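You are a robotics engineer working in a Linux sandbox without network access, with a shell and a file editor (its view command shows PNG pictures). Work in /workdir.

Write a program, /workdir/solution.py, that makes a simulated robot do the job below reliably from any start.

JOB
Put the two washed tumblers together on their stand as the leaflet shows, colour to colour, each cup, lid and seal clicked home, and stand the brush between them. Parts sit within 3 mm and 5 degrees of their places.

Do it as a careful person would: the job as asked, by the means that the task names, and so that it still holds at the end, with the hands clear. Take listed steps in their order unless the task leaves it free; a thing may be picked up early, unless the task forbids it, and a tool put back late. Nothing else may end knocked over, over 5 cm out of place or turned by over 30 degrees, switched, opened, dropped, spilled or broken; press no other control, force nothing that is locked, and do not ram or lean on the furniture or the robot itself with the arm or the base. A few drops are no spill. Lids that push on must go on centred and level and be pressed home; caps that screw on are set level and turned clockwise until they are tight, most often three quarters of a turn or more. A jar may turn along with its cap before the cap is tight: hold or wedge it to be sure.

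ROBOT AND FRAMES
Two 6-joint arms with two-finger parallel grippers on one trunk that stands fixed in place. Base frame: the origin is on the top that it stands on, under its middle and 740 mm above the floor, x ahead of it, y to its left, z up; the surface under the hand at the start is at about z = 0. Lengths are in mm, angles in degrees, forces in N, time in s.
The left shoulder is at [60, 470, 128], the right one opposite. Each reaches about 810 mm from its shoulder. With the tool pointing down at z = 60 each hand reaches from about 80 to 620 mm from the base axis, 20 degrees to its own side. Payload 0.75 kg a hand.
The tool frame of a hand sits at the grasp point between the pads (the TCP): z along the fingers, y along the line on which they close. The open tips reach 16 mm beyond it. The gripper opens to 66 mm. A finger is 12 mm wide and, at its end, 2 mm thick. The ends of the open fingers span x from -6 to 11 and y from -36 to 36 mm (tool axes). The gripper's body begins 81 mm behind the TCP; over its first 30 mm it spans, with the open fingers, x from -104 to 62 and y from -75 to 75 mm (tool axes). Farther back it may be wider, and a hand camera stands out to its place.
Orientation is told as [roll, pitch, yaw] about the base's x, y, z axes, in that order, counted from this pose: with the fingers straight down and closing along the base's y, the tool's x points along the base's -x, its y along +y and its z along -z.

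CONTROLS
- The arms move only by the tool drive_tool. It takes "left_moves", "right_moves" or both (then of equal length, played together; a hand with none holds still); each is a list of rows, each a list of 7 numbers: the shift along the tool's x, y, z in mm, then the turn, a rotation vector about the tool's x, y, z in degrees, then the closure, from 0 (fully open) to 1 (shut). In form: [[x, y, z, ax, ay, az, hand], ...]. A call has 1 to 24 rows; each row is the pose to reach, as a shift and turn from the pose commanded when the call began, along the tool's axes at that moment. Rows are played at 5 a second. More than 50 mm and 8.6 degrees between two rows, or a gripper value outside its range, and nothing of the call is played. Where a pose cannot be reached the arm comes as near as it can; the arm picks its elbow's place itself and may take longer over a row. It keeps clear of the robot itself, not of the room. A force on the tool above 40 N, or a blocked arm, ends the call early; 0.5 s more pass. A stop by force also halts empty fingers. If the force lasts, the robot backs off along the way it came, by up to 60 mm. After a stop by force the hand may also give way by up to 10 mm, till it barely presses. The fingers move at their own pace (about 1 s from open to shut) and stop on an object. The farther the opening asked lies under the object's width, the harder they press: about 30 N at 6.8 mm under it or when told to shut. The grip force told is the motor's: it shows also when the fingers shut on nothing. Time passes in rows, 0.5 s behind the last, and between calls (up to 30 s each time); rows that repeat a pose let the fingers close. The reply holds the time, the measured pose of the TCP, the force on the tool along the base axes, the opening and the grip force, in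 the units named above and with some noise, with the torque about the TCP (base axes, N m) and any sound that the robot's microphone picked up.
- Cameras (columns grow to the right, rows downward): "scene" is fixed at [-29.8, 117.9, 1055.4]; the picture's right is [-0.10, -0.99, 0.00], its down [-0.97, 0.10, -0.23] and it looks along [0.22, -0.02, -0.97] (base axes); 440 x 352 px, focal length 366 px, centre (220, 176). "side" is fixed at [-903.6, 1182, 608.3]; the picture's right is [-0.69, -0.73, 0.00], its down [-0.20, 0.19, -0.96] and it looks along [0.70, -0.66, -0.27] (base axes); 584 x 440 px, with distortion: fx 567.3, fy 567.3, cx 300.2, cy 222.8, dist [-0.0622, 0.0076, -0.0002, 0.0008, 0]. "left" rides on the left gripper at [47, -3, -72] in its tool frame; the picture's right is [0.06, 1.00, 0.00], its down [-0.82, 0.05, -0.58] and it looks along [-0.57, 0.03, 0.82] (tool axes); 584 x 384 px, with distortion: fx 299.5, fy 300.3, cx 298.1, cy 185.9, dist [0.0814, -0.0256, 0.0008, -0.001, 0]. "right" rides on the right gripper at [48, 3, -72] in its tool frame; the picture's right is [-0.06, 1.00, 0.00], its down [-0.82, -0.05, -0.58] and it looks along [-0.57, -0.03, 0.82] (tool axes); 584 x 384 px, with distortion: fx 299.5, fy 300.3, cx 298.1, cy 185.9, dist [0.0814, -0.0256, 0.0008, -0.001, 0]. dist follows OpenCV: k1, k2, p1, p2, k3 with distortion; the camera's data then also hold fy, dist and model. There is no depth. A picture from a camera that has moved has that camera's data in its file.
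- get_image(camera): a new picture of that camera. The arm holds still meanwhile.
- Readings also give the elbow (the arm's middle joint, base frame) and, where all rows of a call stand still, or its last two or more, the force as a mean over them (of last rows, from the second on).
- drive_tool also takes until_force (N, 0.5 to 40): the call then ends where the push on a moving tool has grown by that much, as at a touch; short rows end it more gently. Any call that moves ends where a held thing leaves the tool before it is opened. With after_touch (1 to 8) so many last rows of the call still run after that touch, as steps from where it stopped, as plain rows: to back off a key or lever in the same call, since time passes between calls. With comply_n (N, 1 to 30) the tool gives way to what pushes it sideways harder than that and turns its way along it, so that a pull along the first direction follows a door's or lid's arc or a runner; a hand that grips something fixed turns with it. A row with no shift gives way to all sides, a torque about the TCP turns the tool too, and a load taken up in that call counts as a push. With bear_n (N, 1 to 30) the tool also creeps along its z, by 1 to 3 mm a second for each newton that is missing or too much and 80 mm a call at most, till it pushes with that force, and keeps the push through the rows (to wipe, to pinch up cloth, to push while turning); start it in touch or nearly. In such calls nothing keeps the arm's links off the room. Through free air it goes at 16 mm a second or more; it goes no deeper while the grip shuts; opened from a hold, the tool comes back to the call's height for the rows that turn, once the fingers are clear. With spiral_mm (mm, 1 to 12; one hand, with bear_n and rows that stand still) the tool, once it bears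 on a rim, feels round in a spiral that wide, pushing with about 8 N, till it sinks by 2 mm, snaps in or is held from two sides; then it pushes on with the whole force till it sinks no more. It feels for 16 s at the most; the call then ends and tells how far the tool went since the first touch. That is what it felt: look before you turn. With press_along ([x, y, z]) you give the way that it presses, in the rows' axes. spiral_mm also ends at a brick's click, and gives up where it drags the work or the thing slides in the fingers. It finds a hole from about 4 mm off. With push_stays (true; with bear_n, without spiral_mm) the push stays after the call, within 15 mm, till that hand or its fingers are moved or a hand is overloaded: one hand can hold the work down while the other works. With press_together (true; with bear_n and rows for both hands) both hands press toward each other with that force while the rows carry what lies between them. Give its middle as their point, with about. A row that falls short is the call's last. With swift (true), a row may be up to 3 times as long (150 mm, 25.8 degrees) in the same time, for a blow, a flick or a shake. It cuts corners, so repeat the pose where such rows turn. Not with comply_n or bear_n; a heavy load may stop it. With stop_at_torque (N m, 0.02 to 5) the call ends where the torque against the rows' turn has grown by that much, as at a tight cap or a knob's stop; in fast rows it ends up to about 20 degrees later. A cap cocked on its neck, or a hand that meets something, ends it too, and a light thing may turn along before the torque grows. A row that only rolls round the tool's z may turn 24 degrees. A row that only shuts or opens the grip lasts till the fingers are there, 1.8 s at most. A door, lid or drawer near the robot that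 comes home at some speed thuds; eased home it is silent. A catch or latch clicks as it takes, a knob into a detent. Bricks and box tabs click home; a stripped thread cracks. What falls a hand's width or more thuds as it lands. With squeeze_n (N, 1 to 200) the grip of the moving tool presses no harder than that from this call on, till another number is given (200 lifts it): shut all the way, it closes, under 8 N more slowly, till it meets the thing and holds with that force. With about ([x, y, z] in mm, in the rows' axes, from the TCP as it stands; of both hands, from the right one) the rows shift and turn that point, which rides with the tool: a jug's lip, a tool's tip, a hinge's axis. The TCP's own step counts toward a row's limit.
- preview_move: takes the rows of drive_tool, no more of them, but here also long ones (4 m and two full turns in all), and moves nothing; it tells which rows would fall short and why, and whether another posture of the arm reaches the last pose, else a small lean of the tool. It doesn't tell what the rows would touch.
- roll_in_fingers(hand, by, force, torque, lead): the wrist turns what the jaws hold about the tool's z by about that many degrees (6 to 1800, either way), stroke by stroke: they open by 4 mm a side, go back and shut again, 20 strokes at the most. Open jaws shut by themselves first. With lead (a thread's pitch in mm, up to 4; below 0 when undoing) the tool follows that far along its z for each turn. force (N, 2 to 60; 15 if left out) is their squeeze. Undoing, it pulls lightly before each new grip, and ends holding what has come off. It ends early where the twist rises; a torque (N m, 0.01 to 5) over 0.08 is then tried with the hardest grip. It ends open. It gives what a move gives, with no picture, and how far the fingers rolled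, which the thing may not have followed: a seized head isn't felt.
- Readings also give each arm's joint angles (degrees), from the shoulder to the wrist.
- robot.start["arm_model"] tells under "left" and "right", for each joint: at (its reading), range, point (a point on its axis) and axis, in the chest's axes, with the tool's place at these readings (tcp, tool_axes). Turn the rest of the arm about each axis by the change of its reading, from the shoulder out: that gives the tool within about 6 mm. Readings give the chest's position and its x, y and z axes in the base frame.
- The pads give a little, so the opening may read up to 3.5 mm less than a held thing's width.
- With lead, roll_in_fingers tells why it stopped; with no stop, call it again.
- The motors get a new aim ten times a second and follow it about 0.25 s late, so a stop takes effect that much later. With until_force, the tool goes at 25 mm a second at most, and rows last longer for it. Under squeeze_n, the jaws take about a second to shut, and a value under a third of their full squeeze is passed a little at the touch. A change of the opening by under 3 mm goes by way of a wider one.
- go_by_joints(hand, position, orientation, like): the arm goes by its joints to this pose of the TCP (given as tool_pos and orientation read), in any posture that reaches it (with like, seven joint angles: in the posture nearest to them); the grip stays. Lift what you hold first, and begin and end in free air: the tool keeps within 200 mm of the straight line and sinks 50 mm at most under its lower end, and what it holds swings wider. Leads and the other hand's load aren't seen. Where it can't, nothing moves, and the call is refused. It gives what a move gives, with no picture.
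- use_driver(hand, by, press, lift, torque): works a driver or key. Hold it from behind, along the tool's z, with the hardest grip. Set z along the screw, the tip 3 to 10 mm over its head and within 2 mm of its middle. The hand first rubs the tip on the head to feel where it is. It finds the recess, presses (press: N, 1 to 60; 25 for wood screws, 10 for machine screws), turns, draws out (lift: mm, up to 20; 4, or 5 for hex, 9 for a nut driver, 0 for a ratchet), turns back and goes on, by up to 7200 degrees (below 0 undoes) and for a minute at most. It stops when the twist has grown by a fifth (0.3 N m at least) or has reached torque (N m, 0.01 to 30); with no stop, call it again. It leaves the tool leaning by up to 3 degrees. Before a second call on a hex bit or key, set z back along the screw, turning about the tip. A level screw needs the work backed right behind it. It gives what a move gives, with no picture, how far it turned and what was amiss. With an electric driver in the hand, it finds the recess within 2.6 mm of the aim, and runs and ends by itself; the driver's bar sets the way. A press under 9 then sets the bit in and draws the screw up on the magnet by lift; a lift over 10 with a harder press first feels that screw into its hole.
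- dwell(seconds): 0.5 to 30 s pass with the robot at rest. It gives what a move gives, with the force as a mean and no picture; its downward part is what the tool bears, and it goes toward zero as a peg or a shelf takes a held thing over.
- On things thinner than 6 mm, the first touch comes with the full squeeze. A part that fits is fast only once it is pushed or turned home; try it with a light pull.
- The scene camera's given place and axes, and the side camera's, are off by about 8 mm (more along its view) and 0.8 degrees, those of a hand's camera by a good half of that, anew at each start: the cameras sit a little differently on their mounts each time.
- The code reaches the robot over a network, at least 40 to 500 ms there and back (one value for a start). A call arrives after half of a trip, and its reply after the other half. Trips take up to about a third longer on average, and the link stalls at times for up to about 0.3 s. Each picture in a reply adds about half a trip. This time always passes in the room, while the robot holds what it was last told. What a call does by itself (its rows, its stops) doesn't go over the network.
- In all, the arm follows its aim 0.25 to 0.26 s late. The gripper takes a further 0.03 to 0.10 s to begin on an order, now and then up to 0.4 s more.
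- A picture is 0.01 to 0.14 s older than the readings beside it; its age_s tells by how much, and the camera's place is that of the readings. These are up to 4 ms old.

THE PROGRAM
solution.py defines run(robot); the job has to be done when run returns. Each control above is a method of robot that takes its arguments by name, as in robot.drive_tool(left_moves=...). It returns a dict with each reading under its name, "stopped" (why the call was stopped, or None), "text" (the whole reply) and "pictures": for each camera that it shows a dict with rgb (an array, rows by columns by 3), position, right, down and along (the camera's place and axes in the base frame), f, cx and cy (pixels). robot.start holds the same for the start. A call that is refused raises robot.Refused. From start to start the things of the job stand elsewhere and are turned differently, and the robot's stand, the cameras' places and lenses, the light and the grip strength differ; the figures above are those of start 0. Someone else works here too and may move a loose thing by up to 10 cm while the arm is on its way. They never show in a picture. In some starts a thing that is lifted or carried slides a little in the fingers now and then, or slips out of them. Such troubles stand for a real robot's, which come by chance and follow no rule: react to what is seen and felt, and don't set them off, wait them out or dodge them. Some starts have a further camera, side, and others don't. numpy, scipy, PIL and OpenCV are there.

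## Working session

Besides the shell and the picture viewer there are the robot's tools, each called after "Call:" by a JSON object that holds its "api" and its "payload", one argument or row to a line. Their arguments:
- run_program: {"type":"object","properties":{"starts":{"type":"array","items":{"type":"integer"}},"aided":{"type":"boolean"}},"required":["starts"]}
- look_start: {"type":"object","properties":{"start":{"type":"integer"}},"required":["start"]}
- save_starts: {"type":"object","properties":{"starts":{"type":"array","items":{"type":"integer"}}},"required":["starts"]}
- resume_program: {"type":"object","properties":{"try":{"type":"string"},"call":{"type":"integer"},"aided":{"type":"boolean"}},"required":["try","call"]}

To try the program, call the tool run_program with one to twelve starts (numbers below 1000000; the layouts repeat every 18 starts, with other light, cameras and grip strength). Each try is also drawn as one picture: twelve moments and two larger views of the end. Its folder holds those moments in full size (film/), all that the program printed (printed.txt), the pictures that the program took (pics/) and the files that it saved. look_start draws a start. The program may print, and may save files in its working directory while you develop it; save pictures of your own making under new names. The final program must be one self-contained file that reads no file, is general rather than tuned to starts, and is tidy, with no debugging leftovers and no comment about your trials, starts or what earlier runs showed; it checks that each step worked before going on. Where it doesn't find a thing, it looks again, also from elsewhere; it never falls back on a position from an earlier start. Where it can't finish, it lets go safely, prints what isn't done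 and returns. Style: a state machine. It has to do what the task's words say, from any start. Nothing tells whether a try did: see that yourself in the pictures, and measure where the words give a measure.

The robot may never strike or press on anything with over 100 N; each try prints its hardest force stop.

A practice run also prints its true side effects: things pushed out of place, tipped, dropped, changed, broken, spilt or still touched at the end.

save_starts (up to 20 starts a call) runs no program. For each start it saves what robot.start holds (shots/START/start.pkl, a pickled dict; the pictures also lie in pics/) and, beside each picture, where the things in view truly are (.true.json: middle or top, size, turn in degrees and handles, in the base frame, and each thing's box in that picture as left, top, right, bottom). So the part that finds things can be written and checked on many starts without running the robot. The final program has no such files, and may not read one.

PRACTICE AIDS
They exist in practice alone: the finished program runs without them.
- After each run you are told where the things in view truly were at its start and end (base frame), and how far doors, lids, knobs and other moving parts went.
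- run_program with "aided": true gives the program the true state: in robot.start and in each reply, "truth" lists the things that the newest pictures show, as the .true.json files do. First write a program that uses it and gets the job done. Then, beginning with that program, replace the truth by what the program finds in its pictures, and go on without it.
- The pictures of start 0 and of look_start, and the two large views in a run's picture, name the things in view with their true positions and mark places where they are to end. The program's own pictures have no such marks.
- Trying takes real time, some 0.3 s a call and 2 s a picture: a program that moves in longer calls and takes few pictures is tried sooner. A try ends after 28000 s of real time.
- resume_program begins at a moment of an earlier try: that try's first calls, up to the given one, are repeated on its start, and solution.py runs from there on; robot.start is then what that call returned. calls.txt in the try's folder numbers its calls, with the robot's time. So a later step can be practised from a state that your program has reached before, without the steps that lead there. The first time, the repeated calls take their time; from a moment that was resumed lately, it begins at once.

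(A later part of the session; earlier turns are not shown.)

```bash
cd /workdir && cat src/h_job.py
```

```text
# ----------------------------------------------------------------- the job

# Poses to look at the table from: degrees toward the middle, mm from the shoulder, lean.
SURVEY = ((0, 230, -15), (28, 230, -15), (52, 280, -8), (72, 260, -12))
SWEEP = [(swing, *stance) for swing in (-25, 0, 20, 40, 60, 80, 100) for stance in ((215, -20), (350, -2))]
TRIES = 12


def lookout(arm, swing, distance, lean):
    heading = swing * -np.sign(SHOULDER[arm.side][1])
    return pose(SHOULDER[arm.side] * [1, 1, 0] + turn(2, heading) @ [distance, 0, 250], leaning(heading, lean))


class Job:
    """The state machine. Each state does one step and returns the next state; any trouble leads to recover."""

    def __init__(self, robot):
        self.link = Link(robot)
        self.scene = Scene(self.link)
        self.planner = Planner(self.scene)
        self.parts = list(self.scene.parts.values())        # in the leaflet's order
        self.home = set()           # parts that sit in their place, clicked if they click
        self.doubted = set()        # parts that had clicked and may have popped out again
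        self.tries = dict.fromkeys(self.parts, 0)
        self.silent = dict.fromkeys(self.parts, 0)          # presses in a row that brought no click
        self.inspections = self.setbacks = 0
        self.part, (self.watcher, self.arm) = self.parts[0], self.scene.arms.values()
        self.plan = self.hover = self.facing = self.origin = None

    def run(self):
        state = self.survey
        while state:
            try:
                state = state()
            except (Trouble, np.linalg.LinAlgError) as trouble:
                print(f'{state.__name__} ({self.part.name}): {trouble}')
                state = self.recover

    # -- getting about

    def travel(self, arm, frame):
        goal, other = arm.solve(frame), self.scene.other(arm)
        if goal is None:
            raise Trouble(f'the {arm.side} hand cannot reach its goal')
        legs = self.planner.route(arm, goal)
        if legs is None:
            self.park(other)
            legs = self.planner.route(arm, goal, thorough=True)
        if legs is None:
            raise Trouble(f'no clear way for the {arm.side} hand')
        arm.move(*legs)

    def park(self, arm):
        goal = arm.solve(lookout(arm, *SURVEY[0]))
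        legs = np.abs(goal - arm.q).max() > 3 and self.planner.route(arm, goal, thorough=True)
        if legs:
            arm.move(*legs)

    def make_room(self, *frames):
        """Parks the watching hand if it is near where the working hand is going."""
        room = Room(self.scene, self.scene.things, (self.watcher, self.watcher.q))
        bodies = [self.arm.body(q) for q in map(self.arm.solve, frames) if q is not None]
        if any((room.from_arm(points) - berth).min() < 28 for points, berth in bodies):
            self.park(self.watcher)

    def post(self, arm, target, watched, busy=()):
        """Brings the arm's camera to where it sees the watched things."""
        legs = self.planner.watch_post(arm, target, watched, busy)
        if legs:
            arm.move(*legs)
        if arm.closure:
            arm.set_fingers(Arm.OPEN)

    def look_both(self):
        return {**self.scene.look(self.watcher), **self.scene.look(self.arm)}

    def shows(self, part):
        """Whether the part is where it is taken to be; each hand in turn goes to look."""
        for arm in sorted(self.scene.arms.values(), key=lambda arm: arm is self.arm):
            self.post(arm, part.middle(), [(part, part.frame())])
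            if part in self.scene.look(arm):
                return True
        return False

    # -- the part in hand

    @property
    def handling(self):
        return HANDLING[self.part.kind]

    def pick_frame(self):
        return self.planner.pick_frame(self.part, self.plan.pick_heading, self.plan.lean, self.plan.end_over)

    def destination(self):
        """Where the part is to go, and how deep it enters there."""
        if self.plan.spot is not None:
            return self.plan.spot, 0.
        return self.planner.seat(self.part), self.handling.entry

    def place_frame(self, height):
        """The fingers' frame that holds the part at a height over its destination."""
        seat, axis = self.destination()[0], self.facing @ self.part.local[:3, 2]
        righting = unit(np.cross(axis, seat[:3, 2])) * angle_between(axis, seat[:3, 2])
        rotation = step_pose(np.r_[0, 0, 0, righting])[:3, :3] @ self.facing
        return pose(seat[:3, 3] + UP * height, rotation) @ pose(-self.part.local[:3, 3])

    def height(self):
        return self.arm.frame()[2] @ self.part.local[:, 3] - self.destination()[0][2, 3]

    def holding(self):
        return -5 < self.arm.width - self.handling.width < 2.5

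    def off_seat(self, part):
        """How far the part's foot, or its middle, is beside its place."""
        point = part.shape.middle * (part.parent is None)
        return np.hypot(*(apply(part.frame(), point) - self.planner.seat(part)[:3, 3])[:2])

    def has_entered(self):
        """Whether a rod's foot is in its hole: one that meets the rim swings aside with hardly any force."""
        self.part.loosen(self.part.spread((.3, .1, .3, .3, 1.5, .3)))
        return self.part in self.scene.look(self.watcher) and self.off_seat(self.part) < 5

    def lodge(self, part):
        """Takes the part to sit in its seat, within the play that it has there."""
        play = .1 if part in self.home and HANDLING[part.kind].press else HANDLING[part.kind].play
        tilt = 1 if part.kind in RODS else .1
        part.put(self.planner.support(part), self.planner.seat(part), (play, play, play / 2, tilt, tilt, 0))
        part.fast = part.kind not in RODS

    def jostle(self):
        """A hand has been at work on the stand, which may have shifted, as may the parts in their seats."""
        self.scene.stand.loosen(self.scene.stand.spread((.7, .7, 0, 0, 0, .4)))
        for part in self.parts:
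            if self.planner.seated(part) and part.colour == self.part.colour:
                self.lodge(part)

    def listen(self):
        """Books what was heard. A pop does not tell which joint came apart; the lowest is the weakest."""
        while self.link.sounds:
            joints = [part for part in self.parts if HANDLING[part.kind].press and self.part.colour in (part.colour, '')]
            if self.link.sounds.pop(0) == 'pop':
                self.doubt(joints)
                continue
            for part in sorted(joints, key=lambda part: part is not self.part):
                if part not in self.home and self.off_seat(part) < 8:
                    self.home.add(part)
                    self.doubted.discard(part)
                    self.silent[part] = 0
                    break

    def doubt(self, parts):
        """Marks the first of these parts that is home to be pressed once more."""
        for part in parts:
            if part in self.home and HANDLING[part.kind].press and self.silent[part] < 2:
                self.home.remove(part)
                self.doubted.add(part)
                return

    def bear(self, limit):
        """Bears down harder step by step, till a click, till the part gives way or up to the limit."""
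        arm = self.arm
        rest, top = arm.aim, arm.frame()[2, 3]
        for force in np.arange(3, limit + 1, 3):
            self.listen()
            if self.part in self.home or arm.frame()[2, 3] < top - 2.5:
                break
            arm.push(rest, force)
        self.listen()

    # -- states

    def survey(self):
        for arm in self.scene.arms.values():
            self.scene.look(arm, self.link.robot.start['pictures'][arm.side], surveying=True)
        for arm in self.scene.arms.values():
            for stance in SURVEY[::-1]:
                self.travel(arm, lookout(arm, *stance))
                self.scene.look(arm, surveying=True)
        return self.choose

    def choose(self):
        """Takes up the first part that is not home and has something to go into."""
        self.listen()
        for part in self.parts:
            support = self.planner.support(part)
            ready = support is self.scene.stand or self.planner.seated(support)
            if part not in self.home and self.tries[part] < TRIES and ready:
                self.part, self.setbacks = part, 0
                self.tries[part] += 1
                if part.lost() or self.scene.stand.lost():
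                    return self.search
                return self.check if self.planner.seated(part) and not self.handling.press else self.prepare
        return self.inspect

    def search(self):
        """Looks for the stand or the part: in its seat, round the place where it was last, and all over the table."""
        wanted = self.scene.stand if self.scene.stand.lost() else self.part
        views = [(arm, lookout(arm, *stance)) for arm in self.scene.arms.values() for stance in SWEEP]
        if wanted.known:
            last = wanted.frame()
            views.sort(key=lambda view: np.linalg.norm(apply(view[1], (-100, 0, 240)) - wanted.middle()))
            if wanted is self.part and self.off_seat(wanted) < 40:
                self.lodge(wanted)
                if self.shows(wanted):
                    return self.check
                self.scene.lose(wanted, last)
        for arm, frame in views:
            with contextlib.suppress(Trouble):
                self.travel(arm, frame)
                if arm.closure:
                    arm.set_fingers(Arm.OPEN)
                self.scene.look(arm)
            if not wanted.lost():
                return self.choose
        self.tries[self.part] += 3
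        raise Trouble(f'the {wanted.name} is nowhere to be seen')

    def prepare(self):
        part = self.part
        self.plan = self.planner.regrip(part, self.arm) if self.planner.seated(part) else self.planner.plan(part)
        if self.plan is None:
            part.missed = True
            raise Trouble('no hand can take it to its place')
        self.arm, self.watcher = self.plan.arm, self.scene.other(self.plan.arm)
        self.hover = raised(self.pick_frame(), self.planner.pick_rise(part))
        self.make_room(self.pick_frame(), self.hover)
        return self.approach

    def approach(self):
        """Hovers over the part and makes sure that it is still there."""
        arm, part, expected = self.arm, self.part, self.part.middle()
        if abs(arm.width - self.handling.opening) > 2:
            arm.set_fingers(self.handling.opening)
        self.travel(arm, self.hover)
        if part not in self.scene.look(arm) and not self.planner.seated(part):
            part.missed = True
            raise Trouble('it is not where it was')
        return self.grasp if np.linalg.norm(part.middle() - expected) < 12 else self.choose

    def grasp(self):
        arm, part, goal = self.arm, self.part, self.pick_frame()
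        arm.settle(raised(goal, self.planner.pick_rise(part) - HOVER + 6), PAD, 1.)
        arm.settle(goal, PAD, 1.5)
        arm.set_fingers(0)
        if not self.holding():
            arm.set_fingers(self.handling.opening)
            part.missed = True
            raise Trouble('the fingers did not close on it')
        return self.tighten if self.planner.seated(part) else self.lift

    def tighten(self):
        """Presses a part home that sits in its seat but has not clicked, or may have popped out."""
        arm, part = self.arm, self.part
        self.bear(self.handling.press)
        arm.relax()
        arm.set_fingers(self.handling.opening)
        arm.glide(raised(self.pick_frame(), self.planner.pick_rise(part)), ease=6)
        self.listen()
        if part in self.doubted:
            self.silent[part] += 1
            self.doubted.remove(part)
            self.home.add(part)
            self.doubt(sorted((p for p in self.parts if p.colour == part.colour or p.kind == 'cup'),
                              key=lambda p: (self.silent[p], p.colour != part.colour)))
        self.jostle()
        return self.choose

    def lift(self):
        arm, part, frame = self.arm, self.part, self.part.frame()
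        if self.plan.end_over:
            frame = frame @ pose(UP * part.shape.height, turn(1, 180))
        self.origin = frame, arm.frame()[:3, :3]
        off_centre = (inverse(arm.frame()) @ frame @ [0, 0, self.handling.tips, 1])[1]
        arm.flange.moved_to(arm.q)
        part.put(arm.fingers, pose(-off_centre * arm.frame()[:3, 1]) @ frame, (1.5, .5, 1.5, 1, 1.5, 1), arm.frame() @ pose(PAD))
        arm.held, self.hover = part, raised(arm.frame(), HOVER + 12)
        arm.glide(self.hover, ease=6)
        return self.carry

    def carry(self):
        """Brings the part over its destination, and posts the other hand's camera where it sees the part go in."""
        arm, part, (seat, entry) = self.arm, self.part, self.destination()
        if seat is self.origin[0]:
            self.facing = self.origin[1]
        else:
            heading = self.planner.best_place(Room(self.scene), arm, part, self.plan.lean, seat, entry)[1]
            if heading is None:
                raise Trouble('the hand has no room at its place')
            self.facing = leaning(heading, self.plan.lean)
        frames = [self.place_frame(height) for height in (entry + HOVER - 4, 0, entry + 5)]
        self.make_room(*frames)
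        self.travel(arm, frames[0])
        self.hover = frames[0]
        watched = [(part, raised(seat, entry + 5))]
        if self.plan.spot is None:
            watched.append((self.planner.support(part), self.planner.support(part).frame()))
        self.post(self.watcher, seat[:3, 3] + UP * entry, watched, [q for q in map(arm.solve, frames) if q is not None])
        return self.aim

    def aim(self):
        """Measures the part in the fingers and its seat, and brings the one just over the other."""
        part, (expected, entry) = self.part, self.destination()
        part.loosen(part.spread((1.5, .3, 1.5, .5, 1.5, .5)))
        if part not in self.look_both() or not self.holding():
            raise Trouble('it does not show in the fingers')
        if self.scene.stand.lost() or np.linalg.norm((self.destination()[0] - expected)[:3, 3]) > 12:
            raise Trouble('the stand is not where it was')
        self.arm.glide(self.place_frame(entry + 10))
        self.look_both()
        self.arm.settle(self.place_frame(entry + 4), part.local[:3, 3], .7)
        return self.insert

    def insert(self):
        """Lowers the part until it clicks or rests on something."""
        arm, part, (seat, entry) = self.arm, self.part, self.destination()
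        press = self.handling.press * (self.plan.spot is None)
        deep_enough = min(entry - 3, 6) if entry else np.inf
        moving, entered = True, False
        while moving and part not in self.home and self.height() > -5:
            before = self.height()
            if not 12 < before < entry - 7:
                arm.creep(part.local[:3, 3], seat[:3, 3] + UP * (before - 4.5))
            elif entered or part.kind not in RODS or (entered := self.has_entered()):
                arm.glide(self.place_frame(max(before - 40, 7)), pace=12, learn=False)
            else:
                raise Trouble('it has slid past its hole')
            self.listen()
            if before - self.height() < 1.5:
                self.bear(press if press and self.height() < deep_enough else 6)
                moving = before - self.height() > 2.5
        if part not in self.home and self.height() > deep_enough:
            raise Trouble('it does not go in')
        return self.release

    def release(self):
        arm, part, seat = self.arm, self.part, self.destination()[0]
        self.hover = raised(arm.frame(), HOVER + (part.shape.height - self.handling.tips if upright(seat) else 30))
        arm.held = None
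        if self.plan.spot is None:
            self.lodge(part)
            self.jostle()
        else:
            part.put(None, seat, self.scene.room_to_be(part, 3, 2))
        arm.relax()
        arm.set_fingers(self.handling.opening)
        arm.glide(self.hover, ease=6)
        return self.check

    def check(self):
        """Sees that the part is where it was let go. One that does not click is home once it is seen in its seat."""
        part = self.part
        self.listen()
        seen = part in self.look_both() or part in self.home or self.shows(part)
        if not seen:
            self.scene.lose(part, part.frame())
            raise Trouble('it does not show where it was let go')
        if self.planner.seated(part) and part.kind == 'brush' and self.off_seat(part) > 8:
            part.put(None, part.frame(), self.scene.room_to_be(part, 3, 2))
            raise Trouble('it stands beside its tube')
        if self.planner.seated(part) and not self.handling.press:
            self.home.add(part)
        return self.choose

    def recover(self):
        """After a trouble: tries again with the part in hand, puts it back, or starts anew."""
        arm, part = self.arm, self.part
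        if arm.held and not self.holding():
            self.scene.lose(part, part.frame())
            self.home.discard(part)
            arm.held, self.setbacks = None, 0
        self.setbacks += 1
        if not arm.held:
            return self.withdraw if self.setbacks < 3 else self.choose
        if self.setbacks > 7:
            return self.let_go
        if self.setbacks > 4:
            self.plan.spot = self.origin[0]
        return self.withdraw

    def withdraw(self):
        """Goes straight up from where the hand was at work."""
        arm = self.arm
        if arm.closure == 1 and not arm.held:
            arm.set_fingers(self.handling.opening)
        if self.hover is not None:
            off = (self.hover - arm.frame())[:3, 3]
            if off[2] > 3 and np.hypot(*off[:2]) < 30:
                arm.glide(raised(arm.frame(), off[2]), ease=6)
        return self.carry if arm.held else self.choose

    def let_go(self):
        """The last resort: lowers the part onto what is below it, and opens the fingers there."""
        arm, part = self.arm, self.part
        arm.held, self.hover, self.setbacks = None, arm.frame(), 0
        top = np.inf
        while arm.frame()[2, 3] < top - 4 and arm.straight(raised(arm.frame(), -12)):
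            top = arm.frame()[2, 3]
            arm.glide(raised(arm.frame(), -12), learn=False)
        arm.relax()
        self.scene.lose(part, part.frame())
        arm.set_fingers(Arm.OPEN)
        return self.withdraw

    def inspect(self):
        """Looks at the finished work from both sides, and goes back to what is amiss."""
        self.inspections += 1
        if self.inspections > 3 or not self.home:
            return self.finish
        seen = set()
        for arm in self.scene.arms.values():
            self.post(arm, self.scene.stand.middle() + UP * 70, [(part, part.frame()) for part in self.home])
            seen |= set(self.scene.look(arm))
        amiss = {part for part in self.home - seen if part.missed and not self.shows(part)}
        for part in amiss:
            if not any(other.rests_on(part) for other in self.home - amiss):
                self.home.remove(part)
                self.scene.lose(part, part.frame())
        return self.choose if amiss or self.link.sounds else self.finish

    def finish(self):
        undone = [part.name for part in self.parts if part not in self.home]
        print('Not done: ' + ', '.join(undone) if undone else 'All parts are in their places.')
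        for arm in self.scene.arms.values():
            with contextlib.suppress(Trouble):
                self.park(arm)


def run(robot):
    Job(robot).run()
```

Call:
{"api": "run_program", "payload": {
  "starts": [2,6,7,8,9,10,11,12,13,14,16,17],
  "aided": true
}}

```text
start 2: the program ran to its end; ended at 595 s after 421 calls; force stops 0; side effects: none; picture: runs/022_start2/film.png
truly, at the start (base frame, mm): tumbler stand middle [341.0, -94.0, 29.0], turned -83.0 degrees; teal silicone boot middle [176.0, -191.0, 15.0], turned 94.0 degrees; teal straw middle [350.0, -470.0, 18.0], turned -69.0 degrees; orange silicone boot middle [473.0, -89.0, 15.0], turned 58.0 degrees; orange straw middle [318.0, -388.0, 18.0], turned -69.0 degrees; straw brush middle [351.0, -421.0, 19.0], turned -69.0 degrees; teal tumbler middle [464.0, 44.0, 53.0], turned -105.0 degrees; teal tumbler lid middle [162.0, 142.0, 11.0], turned 127.0 degrees; teal straw seal middle [483.0, 251.0, 10.0], turned -101.0 degrees; orange tumbler middle [334.0, 124.0, 53.0], turned -77.0 degrees; orange tumbler lid middle [400.0, -266.0, 11.0], turned -86.0 degrees; orange straw seal middle [282.0, -256.0, 10.0], turned -47.0 degrees; straw rest middle [334.0, -429.0, 10.0], turned -69.0 degrees; leaflet middle [624.0, -70.0, 133.0], turned -90.0 degrees
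truly, at the end (base frame, mm): tumbler stand middle [341.0, -93.0, 29.0], turned -83.0 degrees; teal silicone boot middle [329.0, -38.0, 27.0], turned 106.0 degrees; teal straw middle [329.0, -37.0, 106.0], turned -106.0 degrees; orange silicone boot middle [342.0, -149.0, 27.0], turned 58.0 degrees; orange straw middle [343.0, -149.0, 106.0], turned -74.0 degrees; straw brush middle [373.0, -89.0, 99.0], turned 32.0 degrees; teal tumbler middle [329.0, -38.0, 69.0], turned -119.0 degrees; teal tumbler lid middle [329.0, -38.0, 123.0], turned 143.0 degrees; teal straw seal middle [329.0, -38.0, 136.0], turned -132.0 degrees; orange tumbler middle [342.0, -149.0, 69.0], turned -99.0 degrees; orange tumbler lid middle [342.0, -149.0, 123.0], turned -70.0 degrees; orange straw seal middle [342.0, -149.0, 136.0], turned -17.0 degrees; straw rest middle [334.0, -428.0, 10.0], turned -69.0 degrees
[419 finish] All parts are in their places.
[421 finish] cpu 53 clock 595.2 looks 103

start 6: the program ran to its end; ended at 628 s after 406 calls; force stops 0; side effects: none; picture: runs/022_start6/film.png
truly, at the start (base frame, mm): tumbler stand middle [282.0, -56.0, 29.0], turned 83.0 degrees; teal silicone boot middle [151.0, -254.0, 15.0], turned 86.0 degrees; teal straw middle [312.0, -445.0, 18.0], turned -59.0 degrees; orange silicone boot middle [96.0, 127.0, 15.0], turned 59.0 degrees; orange straw middle [266.0, -370.0, 18.0], turned -59.0 degrees; straw brush middle [305.0, -397.0, 19.0], turned -59.0 degrees; teal tumbler middle [285.0, 183.0, 53.0], turned -122.0 degrees; teal tumbler lid middle [155.0, 256.0, 11.0], turned -86.0 degrees; teal straw seal middle [188.0, 384.0, 10.0], turned 137.0 degrees; orange tumbler middle [315.0, 285.0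, 53.0], turned -71.0 degrees; orange tumbler lid middle [319.0, -259.0, 11.0], turned -73.0 degrees; orange straw seal middle [234.0, -237.0, 10.0], turned -96.0 degrees; leaflet middle [487.0, 8.0, 133.0], turned -92.0 degrees
truly, at the end (base frame, mm): tumbler stand middle [282.0, -56.0, 29.0], turned 83.0 degrees; teal silicone boot middle [282.0, -112.0, 27.0], turned 116.0 degrees; teal straw middle [282.0, -112.0, 106.0], turned -90.0 degrees; orange silicone boot middle [295.0, -2.0, 27.0], turned 29.0 degrees; orange straw middle [295.0, -1.0, 106.0], turned -46.0 degrees; straw brush middle [252.0, -52.0, 99.0], turned -99.0 degrees; teal tumbler middle [282.0, -112.0, 69.0], turned -136.0 degrees; teal tumbler lid middle [282.0, -112.0, 123.0], turned 4.0 degrees; teal straw seal middle [282.0, -112.0, 136.0], turned -29.0 degrees; orange tumbler middle [295.0, -2.0, 69.0], turned -101.0 degrees; orange tumbler lid middle [295.0, -2.0, 124.0], turned -87.0 degrees; orange straw seal middle [295.0, -2.0, 137.0], turned -66.0 degrees; straw rest middle [288.0, -407.0, 10.0], turned -58.0 degrees
[404 finish] All parts are in their places.
[406 finish] cpu 49 clock 628.0 looks 94

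start 7: the program ran to its end; ended at 626 s after 477 calls; force stops 0; side effects: none; picture: runs/022_start7/film.png
truly, at the start (base frame, mm): tumbler stand middle [298.0, -117.0, 29.0], turned -93.0 degrees; teal silicone boot middle [148.0, -237.0, 15.0], turned 152.0 degrees; teal straw middle [332.0, -520.0, 18.0], turned -97.0 degrees; orange silicone boot middle [446.0, 235.0, 15.0], turned 136.0 degrees; orange straw middle [343.0, -433.0, 18.0], turned -97.0 degrees; straw brush middle [357.0, -478.0, 19.0], turned -97.0 degrees; teal tumbler middle [283.0, 70.0, 53.0], turned -86.0 degrees; teal tumbler lid middle [180.0, 50.0, 11.0], turned -116.0 degrees; teal straw seal middle [290.0, 229.0, 10.0], turned 38.0 degrees; orange tumbler middle [485.0, 120.0, 53.0], turned -87.0 degrees; orange tumbler lid middle [373.0, -330.0, 11.0], turned -98.0 degrees; orange straw seal middle [402.0, -246.0, 10.0], turned -81.0 degrees; leaflet middle [540.0, -148.0, 133.0], turned -92.0 degrees
truly, at the end (base frame, mm): tumbler stand middle [298.0, -117.0, 29.0], turned -93.0 degrees; teal silicone boot middle [295.0, -61.0, 27.0], turned 152.0 degrees; teal straw middle [295.0, -62.0, 106.0], turned -86.0 degrees; orange silicone boot middle [290.0, -171.0, 27.0], turned -180.0 degrees; orange straw middle [289.0, -170.0, 106.0], turned 76.0 degrees; straw brush middle [329.0, -120.0, 99.0], turned 9.0 degrees; teal tumbler middle [295.0, -61.0, 69.0], turned -100.0 degrees; teal tumbler lid middle [295.0, -61.0, 124.0], turned -131.0 degrees; teal straw seal middle [295.0, -61.0, 137.0], turned 8.0 degrees; orange tumbler middle [290.0, -171.0, 69.0], turned -116.0 degrees; orange tumbler lid middle [290.0, -171.0, 123.0], turned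 -84.0 degrees; orange straw seal middle [290.0, -171.0, 136.0], turned 159.0 degrees; straw rest middle [338.0, -472.0, 10.0], turned -98.0 degrees; leaflet middle [540.0, -148.0, 133.0], turned -92.0 degrees
[141 insert] insert (orange cup): it does not go in
[475 finish] All parts are in their places.
[477 finish] cpu 52 clock 626.2 looks 101

start 8: the program ran to its end; ended at 572 s after 419 calls; force stops 0; side effects: none; picture: runs/022_start8/film.png
truly, at the start (base frame, mm): tumbler stand middle [377.0, -157.0, 29.0], turned -172.0 degrees; teal silicone boot middle [150.0, -266.0, 15.0], turned 137.0 degrees; teal straw middle [272.0, -455.0, 18.0], turned -104.0 degrees; orange silicone boot middle [62.0, 127.0, 15.0], turned -26.0 degrees; orange straw middle [294.0, -370.0, 18.0], turned -104.0 degrees; straw brush middle [301.0, -416.0, 19.0], turned -104.0 degrees; teal tumbler middle [449.0, 34.0, 53.0], turned -104.0 degrees; teal tumbler lid middle [285.0, 169.0, 11.0], turned -49.0 degrees; teal straw seal middle [321.0, 284.0, 10.0], turned -110.0 degrees; orange tumbler middle [402.0, 137.0, 53.0], turned -31.0 degrees; orange tumbler lid middle [439.0, -284.0, 11.0], turned -103.0 degrees; orange straw seal middle [347.0, -266.0, 10.0], turned -56.0 degrees; leaflet middle [607.0, -104.0, 133.0], turned -87.0 degrees; straw rest middle [283.0, -413.0, 10.0], turned -104.0 degrees
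truly, at the end (base frame, mm): tumbler stand middle [377.0, -157.0, 29.0], turned -172.0 degrees; teal silicone boot middle [433.0, -143.0, 27.0], turned 137.0 degrees; teal straw middle [434.0, -142.0, 106.0], turned -16.0 degrees; orange silicone boot middle [322.0, -159.0, 27.0], turned -144.0 degrees; orange straw middle [321.0, -159.0, 106.0], turned -72.0 degrees; straw brush middle [383.0, -187.0, 99.0], turned -19.0 degrees; teal tumbler middle [433.0, -143.0, 69.0], turned -102.0 degrees; teal tumbler lid middle [433.0, -143.0, 123.0], turned -80.0 degrees; teal straw seal middle [433.0, -143.0, 136.0], turned 163.0 degrees; orange tumbler middle [322.0, -159.0, 69.0], turned -44.0 degrees; orange tumbler lid middle [322.0, -159.0, 123.0], turned -87.0 degrees; orange straw seal middle [322.0, -159.0, 136.0], turned 21.0 degrees; straw rest middle [282.0, -413.0, 10.0], turned -104.0 degrees
[417 finish] All parts are in their places.
[419 finish] cpu 50 clock 572.0 looks 102

start 9: the program ran to its end; ended at 558 s after 411 calls; force stops 0; side effects: none; picture: runs/022_start9/film.png
truly, at the start (base frame, mm): tumbler stand middle [363.0, -80.0, 29.0], turned -76.0 degrees; teal silicone boot middle [428.0, -518.0, 15.0], turned 137.0 degrees; teal straw middle [324.0, -442.0, 18.0], turned -81.0 degrees; orange silicone boot middle [177.0, -24.0, 15.0], turned -64.0 degrees; orange straw middle [311.0, -355.0, 18.0], turned -81.0 degrees; straw brush middle [336.0, -395.0, 19.0], turned -81.0 degrees; teal tumbler middle [445.0, 148.0, 53.0], turned -7.0 degrees; teal tumbler lid middle [253.0, 187.0, 11.0], turned 73.0 degrees; teal straw seal middle [360.0, 279.0, 10.0], turned -89.0 degrees; orange tumbler middle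 [458.0, 234.0, 53.0], turned -77.0 degrees; orange tumbler lid middle [455.0, -284.0, 11.0], turned -131.0 degrees; orange straw seal middle [361.0, -247.0, 10.0], turned -53.0 degrees; leaflet middle [611.0, -60.0, 133.0], turned -90.0 degrees; straw rest middle [317.0, -399.0, 10.0], turned -81.0 degrees
truly, at the end (base frame, mm): tumbler stand middle [364.0, -80.0, 29.0], turned -76.0 degrees; teal silicone boot middle [345.0, -27.0, 27.0], turned -116.0 degrees; teal straw middle [345.0, -28.0, 106.0], turned -103.0 degrees; orange silicone boot middle [372.0, -135.0, 27.0], turned -94.0 degrees; orange straw middle [372.0, -136.0, 106.0], turned -73.0 degrees; straw brush middle [395.0, -73.0, 99.0], turned -93.0 degrees; teal tumbler middle [345.0, -27.0, 69.0], turned -5.0 degrees; teal tumbler lid middle [345.0, -27.0, 123.0], turned 59.0 degrees; teal straw seal middle [345.0, -27.0, 136.0], turned -117.0 degrees; orange tumbler middle [372.0, -135.0, 69.0], turned -107.0 degrees; orange tumbler lid middle [372.0, -135.0, 124.0], turned -56.0 degrees; orange straw seal middle [372.0, -135.0, 137.0], turned -37.0 degrees; straw rest middle [317.0, -399.0, 10.0], turned -81.0 degrees
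[409 finish] All parts are in their places.
[411 finish] cpu 48 clock 557.9 looks 95

start 10: the program ran to its end; ended at 600 s after 448 calls; force stops 0; side effects: none; picture: runs/022_start10/film.png
truly, at the start (base frame, mm): tumbler stand middle [309.0, -110.0, 29.0], turned 36.0 degrees; teal silicone boot middle [148.0, -319.0, 15.0], turned 32.0 degrees; teal straw middle [345.0, -491.0, 18.0], turned -97.0 degrees; orange silicone boot middle [117.0, -147.0, 15.0], turned -133.0 degrees; orange straw middle [356.0, -403.0, 18.0], turned -97.0 degrees; straw brush middle [369.0, -448.0, 19.0], turned -97.0 degrees; teal tumbler middle [352.0, 47.0, 53.0], turned -110.0 degrees; teal tumbler lid middle [144.0, 159.0, 11.0], turned 152.0 degrees; teal straw seal middle [248.0, 232.0, 10.0], turned 147.0 degrees; orange tumbler middle [418.0, 186.0, 53.0], turned 167.0 degrees; orange tumbler lid middle [384.0, -272.0, 11.0], turned -71.0 degrees; orange straw seal middle [251.0, -321.0, 10.0], turned -145.0 degrees; leaflet middle [565.0, -122.0, 133.0], turned -92.0 degrees; straw rest middle [350.0, -447.0, 10.0], turned -97.0 degrees
truly, at the end (base frame, mm): tumbler stand middle [310.0, -110.0, 29.0], turned 36.0 degrees; teal silicone boot middle [269.0, -148.0, 27.0], turned 33.0 degrees; teal straw middle [270.0, -147.0, 106.0], turned -1.0 degrees; orange silicone boot middle [359.0, -82.0, 27.0], turned -164.0 degrees; orange straw middle [359.0, -83.0, 106.0], turned 29.0 degrees; straw brush middle [291.0, -84.0, 99.0], turned -109.0 degrees; teal tumbler middle [269.0, -148.0, 69.0], turned -111.0 degrees; teal tumbler lid middle [269.0, -148.0, 123.0], turned 121.0 degrees; teal straw seal middle [269.0, -148.0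, 136.0], turned -150.0 degrees; orange tumbler middle [359.0, -82.0, 69.0], turned 152.0 degrees; orange tumbler lid middle [359.0, -82.0, 123.0], turned -56.0 degrees; orange straw seal middle [359.0, -82.0, 136.0], turned -131.0 degrees; straw rest middle [350.0, -447.0, 10.0], turned -97.0 degrees
[346 insert] insert (orange straw): it does not go in
[358 insert] insert (orange straw): it does not go in
[372 insert] insert (orange straw): it does not go in
[386 insert] insert (orange straw): it does not go in
[446 finish] All parts are in their places.
[448 finish] cpu 56 clock 599.6 looks 122

start 11: the program ran to its end; ended at 578 s after 383 calls; force stops 0; side effects: none; picture: runs/022_start11/film.png
truly, at the start (base frame, mm): tumbler stand middle [390.0, -56.0, 29.0], turned 69.0 degrees; teal silicone boot middle [219.0, -62.0, 15.0], turned -12.0 degrees; teal straw middle [271.0, -447.0, 18.0], turned -92.0 degrees; orange silicone boot middle [235.0, -155.0, 15.0], turned 100.0 degrees; orange straw middle [274.0, -359.0, 18.0], turned -92.0 degrees; straw brush middle [291.0, -403.0, 19.0], turned -92.0 degrees; teal tumbler middle [351.0, 133.0, 53.0], turned -88.0 degrees; teal tumbler lid middle [204.0, 129.0, 11.0], turned -86.0 degrees; teal straw seal middle [256.0, 231.0, 10.0], turned -128.0 degrees; orange tumbler middle [465.0, 226.0, 53.0], turned 156.0 degrees; orange tumbler lid middle [427.0, -231.0, 11.0], turned -111.0 degrees; orange straw seal middle [323.0, -271.0, 10.0], turned -84.0 degrees; leaflet middle [595.0, -59.0, 133.0], turned -92.0 degrees; straw rest middle [272.0, -403.0, 10.0], turned -92.0 degrees
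truly, at the end (base frame, mm): tumbler stand middle [391.0, -55.0, 29.0], turned 69.0 degrees; teal silicone boot middle [377.0, -110.0, 27.0], turned -11.0 degrees; teal straw middle [377.0, -109.0, 106.0], turned -105.0 degrees; orange silicone boot middle [416.0, -6.0, 27.0], turned 84.0 degrees; orange straw middle [417.0, -6.0, 106.0], turned -74.0 degrees; straw brush middle [362.0, -45.0, 99.0], turned -112.0 degrees; teal tumbler middle [377.0, -110.0, 69.0], turned -102.0 degrees; teal tumbler lid middle [377.0, -110.0, 123.0], turned -115.0 degrees; teal straw seal middle [377.0, -110.0, 136.0], turned 128.0 degrees; orange tumbler middle [416.0, -6.0, 69.0], turned 127.0 degrees; orange tumbler lid middle [416.0, -6.0, 123.0], turned -97.0 degrees; orange straw seal middle [416.0, -6.0, 136.0], turned -69.0 degrees; straw rest middle [272.0, -403.0, 10.0], turned -92.0 degrees
[381 finish] All parts are in their places.
[383 finish] cpu 44 clock 578.2 looks 93

start 12: the program ran to its end; ended at 634 s after 450 calls; force stops 0; side effects: none; picture: runs/022_start12/film.png
truly, at the start (base frame, mm): tumbler stand middle [297.0, -75.0, 29.0], turned 3.0 degrees; teal silicone boot middle [191.0, -247.0, 15.0], turned 58.0 degrees; teal straw middle [322.0, -542.0, 18.0], turned -64.0 degrees; orange silicone boot middle [223.0, 310.0, 15.0], turned 26.0 degrees; orange straw middle [284.0, -463.0, 18.0], turned -64.0 degrees; straw brush middle [320.0, -493.0, 19.0], turned -64.0 degrees; teal tumbler middle [348.0, 44.0, 53.0], turned -107.0 degrees; teal tumbler lid middle [217.0, 96.0, 11.0], turned 50.0 degrees; teal straw seal middle [335.0, 126.0, 10.0], turned 166.0 degrees; orange tumbler middle [445.0, 137.0, 53.0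], turned -68.0 degrees; orange tumbler lid middle [413.0, -241.0, 11.0], turned -64.0 degrees; orange straw seal middle [325.0, -337.0, 10.0], turned -36.0 degrees; leaflet middle [571.0, -154.0, 133.0], turned -91.0 degrees
truly, at the end (base frame, mm): tumbler stand middle [297.0, -75.0, 29.0], turned 3.0 degrees; teal silicone boot middle [242.0, -84.0, 27.0], turned 58.0 degrees; teal straw middle [242.0, -83.0, 106.0], turned -90.0 degrees; orange silicone boot middle [354.0, -77.0, 27.0], turned 11.0 degrees; orange straw middle [354.0, -76.0, 106.0], turned 30.0 degrees; straw brush middle [296.0, -43.0, 99.0], turned -137.0 degrees; teal tumbler middle [242.0, -84.0, 69.0], turned -108.0 degrees; teal tumbler lid middle [242.0, -84.0, 123.0], turned 35.0 degrees; teal straw seal middle [242.0, -84.0, 136.0], turned 150.0 degrees; orange tumbler middle [354.0, -77.0, 69.0], turned -100.0 degrees; orange tumbler lid middle [354.0, -77.0, 123.0], turned -65.0 degrees; orange straw seal middle [354.0, -77.0, 136.0], turned -22.0 degrees; straw rest middle [302.0, -502.0, 10.0], turned -64.0 degrees
[404 aim] aim (brush): it does not show in the fingers
[418 insert] insert (brush): it has slid past its hole
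[448 finish] All parts are in their places.
[450 finish] cpu 55 clock 633.6 looks 105

start 13: the program ran to its end; ended at 607 s after 384 calls; force stops 0; side effects: none; picture: runs/022_start13/film.png
truly, at the start (base frame, mm): tumbler stand middle [314.0, -93.0, 29.0], turned -97.0 degrees; teal silicone boot middle [173.0, -143.0, 15.0], turned 54.0 degrees; teal straw middle [243.0, -436.0, 18.0], turned -108.0 degrees; orange silicone boot middle [141.0, 169.0, 15.0], turned 51.0 degrees; orange straw middle [270.0, -353.0, 18.0], turned -108.0 degrees; straw brush middle [274.0, -400.0, 19.0], turned -108.0 degrees; teal tumbler middle [341.0, 118.0, 53.0], turned -107.0 degrees; teal tumbler lid middle [241.0, 148.0, 11.0], turned -133.0 degrees; teal straw seal middle [446.0, 318.0, 10.0], turned -54.0 degrees; orange tumbler middle [344.0, 226.0, 53.0], turned -45.0 degrees; orange tumbler lid middle [376.0, -247.0, 11.0], turned -88.0 degrees; orange straw seal middle [212.0, -252.0, 10.0], turned -65.0 degrees; leaflet middle [560.0, -52.0, 133.0], turned -93.0 degrees; straw rest middle [256.0, -394.0, 10.0], turned -108.0 degrees
truly, at the end (base frame, mm): tumbler stand middle [314.0, -92.0, 29.0], turned -97.0 degrees; teal silicone boot middle [315.0, -36.0, 27.0], turned 69.0 degrees; teal straw middle [315.0, -36.0, 106.0], turned -90.0 degrees; orange silicone boot middle [302.0, -147.0, 27.0], turned 14.0 degrees; orange straw middle [303.0, -146.0, 106.0], turned -74.0 degrees; straw brush middle [345.0, -97.0, 99.0], turned 9.0 degrees; teal tumbler middle [315.0, -36.0, 69.0], turned -123.0 degrees; teal tumbler lid middle [315.0, -36.0, 123.0], turned -133.0 degrees; teal straw seal middle [315.0, -36.0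, 136.0], turned -100.0 degrees; orange tumbler middle [302.0, -147.0, 69.0], turned -119.0 degrees; orange tumbler lid middle [302.0, -147.0, 123.0], turned -87.0 degrees; orange straw seal middle [302.0, -147.0, 136.0], turned -111.0 degrees; straw rest middle [256.0, -395.0, 10.0], turned -108.0 degrees
[382 finish] All parts are in their places.
[384 finish] cpu 50 clock 607.1 looks 95

start 14: the program ran to its end; ended at 565 s after 387 calls; force stops 0; side effects: none; picture: runs/022_start14/film.png
truly, at the start (base frame, mm): tumbler stand middle [405.0, -29.0, 29.0], turned 119.0 degrees; teal silicone boot middle [187.0, -168.0, 15.0], turned -50.0 degrees; teal straw middle [265.0, -481.0, 18.0], turned -85.0 degrees; orange silicone boot middle [207.0, 191.0, 15.0], turned 91.0 degrees; orange straw middle [257.0, -393.0, 18.0], turned -85.0 degrees; straw brush middle [280.0, -435.0, 19.0], turned -85.0 degrees; teal tumbler middle [415.0, 143.0, 53.0], turned -95.0 degrees; teal tumbler lid middle [315.0, 157.0, 11.0], turned 165.0 degrees; teal straw seal middle [300.0, 251.0, 10.0], turned -88.0 degrees; orange tumbler middle [464.0, 266.0, 53.0], turned -112.0 degrees; orange tumbler lid middle [355.0, -189.0, 11.0], turned -93.0 degrees; orange straw seal middle [285.0, -204.0, 10.0], turned -64.0 degrees; leaflet middle [625.0, -85.0, 133.0], turned -88.0 degrees; straw rest middle [261.0, -437.0, 10.0], turned -85.0 degrees
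truly, at the end (base frame, mm): tumbler stand middle [406.0, -29.0, 29.0], turned 119.0 degrees; teal silicone boot middle [438.0, -75.0, 27.0], turned -95.0 degrees; teal straw middle [439.0, -74.0, 106.0], turned -17.0 degrees; orange silicone boot middle [384.0, 23.0, 27.0], turned 90.0 degrees; orange straw middle [385.0, 23.0, 106.0], turned -61.0 degrees; straw brush middle [380.0, -44.0, 99.0], turned -95.0 degrees; teal tumbler middle [438.0, -75.0, 69.0], turned -111.0 degrees; teal tumbler lid middle [438.0, -75.0, 123.0], turned 149.0 degrees; teal straw seal middle [438.0, -75.0, 136.0], turned 166.0 degrees; orange tumbler middle [384.0, 23.0, 69.0], turned -141.0 degrees; orange tumbler lid middle [384.0, 23.0, 123.0], turned -77.0 degrees; orange straw seal middle [384.0, 23.0, 136.0], turned -47.0 degrees; straw rest middle [261.0, -437.0, 10.0], turned -85.0 degrees
[385 finish] All parts are in their places.
[387 finish] cpu 46 clock 564.6 looks 93

start 16: the program ran to its end; ended at 648 s after 396 calls; force stops 0; side effects: none; picture: runs/022_start16/film.png
truly, at the start (base frame, mm): tumbler stand middle [277.0, -12.0, 29.0], turned 141.0 degrees; teal silicone boot middle [458.0, 40.0, 15.0], turned 38.0 degrees; teal straw middle [225.0, -357.0, 18.0], turned -114.0 degrees; orange silicone boot middle [234.0, 155.0, 15.0], turned 160.0 degrees; orange straw middle [260.0, -276.0, 18.0], turned -114.0 degrees; straw brush middle [260.0, -324.0, 19.0], turned -114.0 degrees; teal tumbler middle [332.0, 192.0, 53.0], turned -33.0 degrees; teal tumbler lid middle [306.0, 357.0, 11.0], turned -97.0 degrees; teal straw seal middle [355.0, 441.0, 10.0], turned -112.0 degrees; orange tumbler middle [406.0, 289.0,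 53.0], turned -93.0 degrees; orange tumbler lid middle [454.0, -145.0, 11.0], turned 31.0 degrees; orange straw seal middle [265.0, -159.0, 10.0], turned -94.0 degrees; leaflet middle [622.0, 111.0, 133.0], turned -88.0 degrees; straw rest middle [242.0, -317.0, 10.0], turned -114.0 degrees
truly, at the end (base frame, mm): tumbler stand middle [277.0, -12.0, 29.0], turned 141.0 degrees; teal silicone boot middle [324.0, -42.0, 27.0], turned 37.0 degrees; teal straw middle [325.0, -42.0, 106.0], turned -90.0 degrees; orange silicone boot middle [237.0, 29.0, 27.0], turned -156.0 degrees; orange straw middle [237.0, 28.0, 106.0], turned 124.0 degrees; straw brush middle [258.0, -36.0, 99.0], turned -79.0 degrees; teal tumbler middle [324.0, -42.0, 69.0], turned 55.0 degrees; teal tumbler lid middle [324.0, -42.0, 123.0], turned -127.0 degrees; teal straw seal middle [324.0, -42.0, 136.0], turned -171.0 degrees; orange tumbler middle [237.0, 29.0, 69.0], turned -139.0 degrees; orange tumbler lid middle [237.0, 29.0, 123.0], turned 61.0 degrees; orange straw seal middle [237.0, 29.0, 136.0], turned -47.0 degrees; straw rest middle [242.0, -317.0, 10.0], turned -113.0 degrees
[78 approach] approach (teal cup): it is not where it was
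[87 carry] carry (teal cup): stopped in row 10 (left hand): the held thing left the tool; the commanded pose is now the measured one
[394 finish] All parts are in their places.
[396 finish] cpu 51 clock 648.1 looks 98

start 17: the program ran to its end; ended at 711 s after 598 calls; force stops 0; side effects: none; picture: runs/022_start17/film.png
truly, at the start (base frame, mm): tumbler stand middle [361.0, -7.0, 29.0], turned -2.0 degrees; teal silicone boot middle [287.0, -159.0, 15.0], turned 150.0 degrees; teal straw middle [315.0, -450.0, 18.0], turned -88.0 degrees; orange silicone boot middle [85.0, 52.0, 15.0], turned -1.0 degrees; orange straw middle [312.0, -362.0, 18.0], turned -88.0 degrees; straw brush middle [332.0, -405.0, 19.0], turned -88.0 degrees; teal tumbler middle [370.0, 116.0, 53.0], turned -110.0 degrees; teal tumbler lid middle [248.0, 245.0, 11.0], turned 174.0 degrees; teal straw seal middle [484.0, 305.0, 10.0], turned -103.0 degrees; orange tumbler middle [464.0, 230.0, 53.0], turned -101.0 degrees; orange tumbler lid middle [416.0, -217.0, 11.0], turned 160.0 degrees; orange straw seal middle [387.0, -302.0, 10.0], turned -84.0 degrees; leaflet middle [598.0, -33.0, 133.0], turned -90.0 degrees; straw rest middle [313.0, -406.0, 10.0], turned -88.0 degrees
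truly, at the end (base frame, mm): tumbler stand middle [361.0, -6.0, 29.0], turned -2.0 degrees; teal silicone boot middle [305.0, -9.0, 27.0], turned 148.0 degrees; teal straw middle [305.0, -8.0, 106.0], turned 15.0 degrees; orange silicone boot middle [417.0, -15.0, 27.0], turned -91.0 degrees; orange straw middle [416.0, -14.0, 106.0], turned 30.0 degrees; straw brush middle [362.0, 26.0, 99.0], turned -20.0 degrees; teal tumbler middle [305.0, -9.0, 69.0], turned -124.0 degrees; teal tumbler lid middle [305.0, -9.0, 124.0], turned 176.0 degrees; teal straw seal middle [305.0, -9.0, 137.0], turned -134.0 degrees; orange tumbler middle [417.0, -15.0, 69.0], turned -130.0 degrees; orange tumbler lid middle [417.0, -15.0, 123.0], turned 175.0 degrees; orange straw seal middle [417.0, -15.0, 136.0], turned -115.0 degrees; straw rest middle [313.0, -405.0, 10.0], turned -88.0 degrees
[596 finish] All parts are in their places.
[598 finish] cpu 55 clock 711.4 looks 105
```

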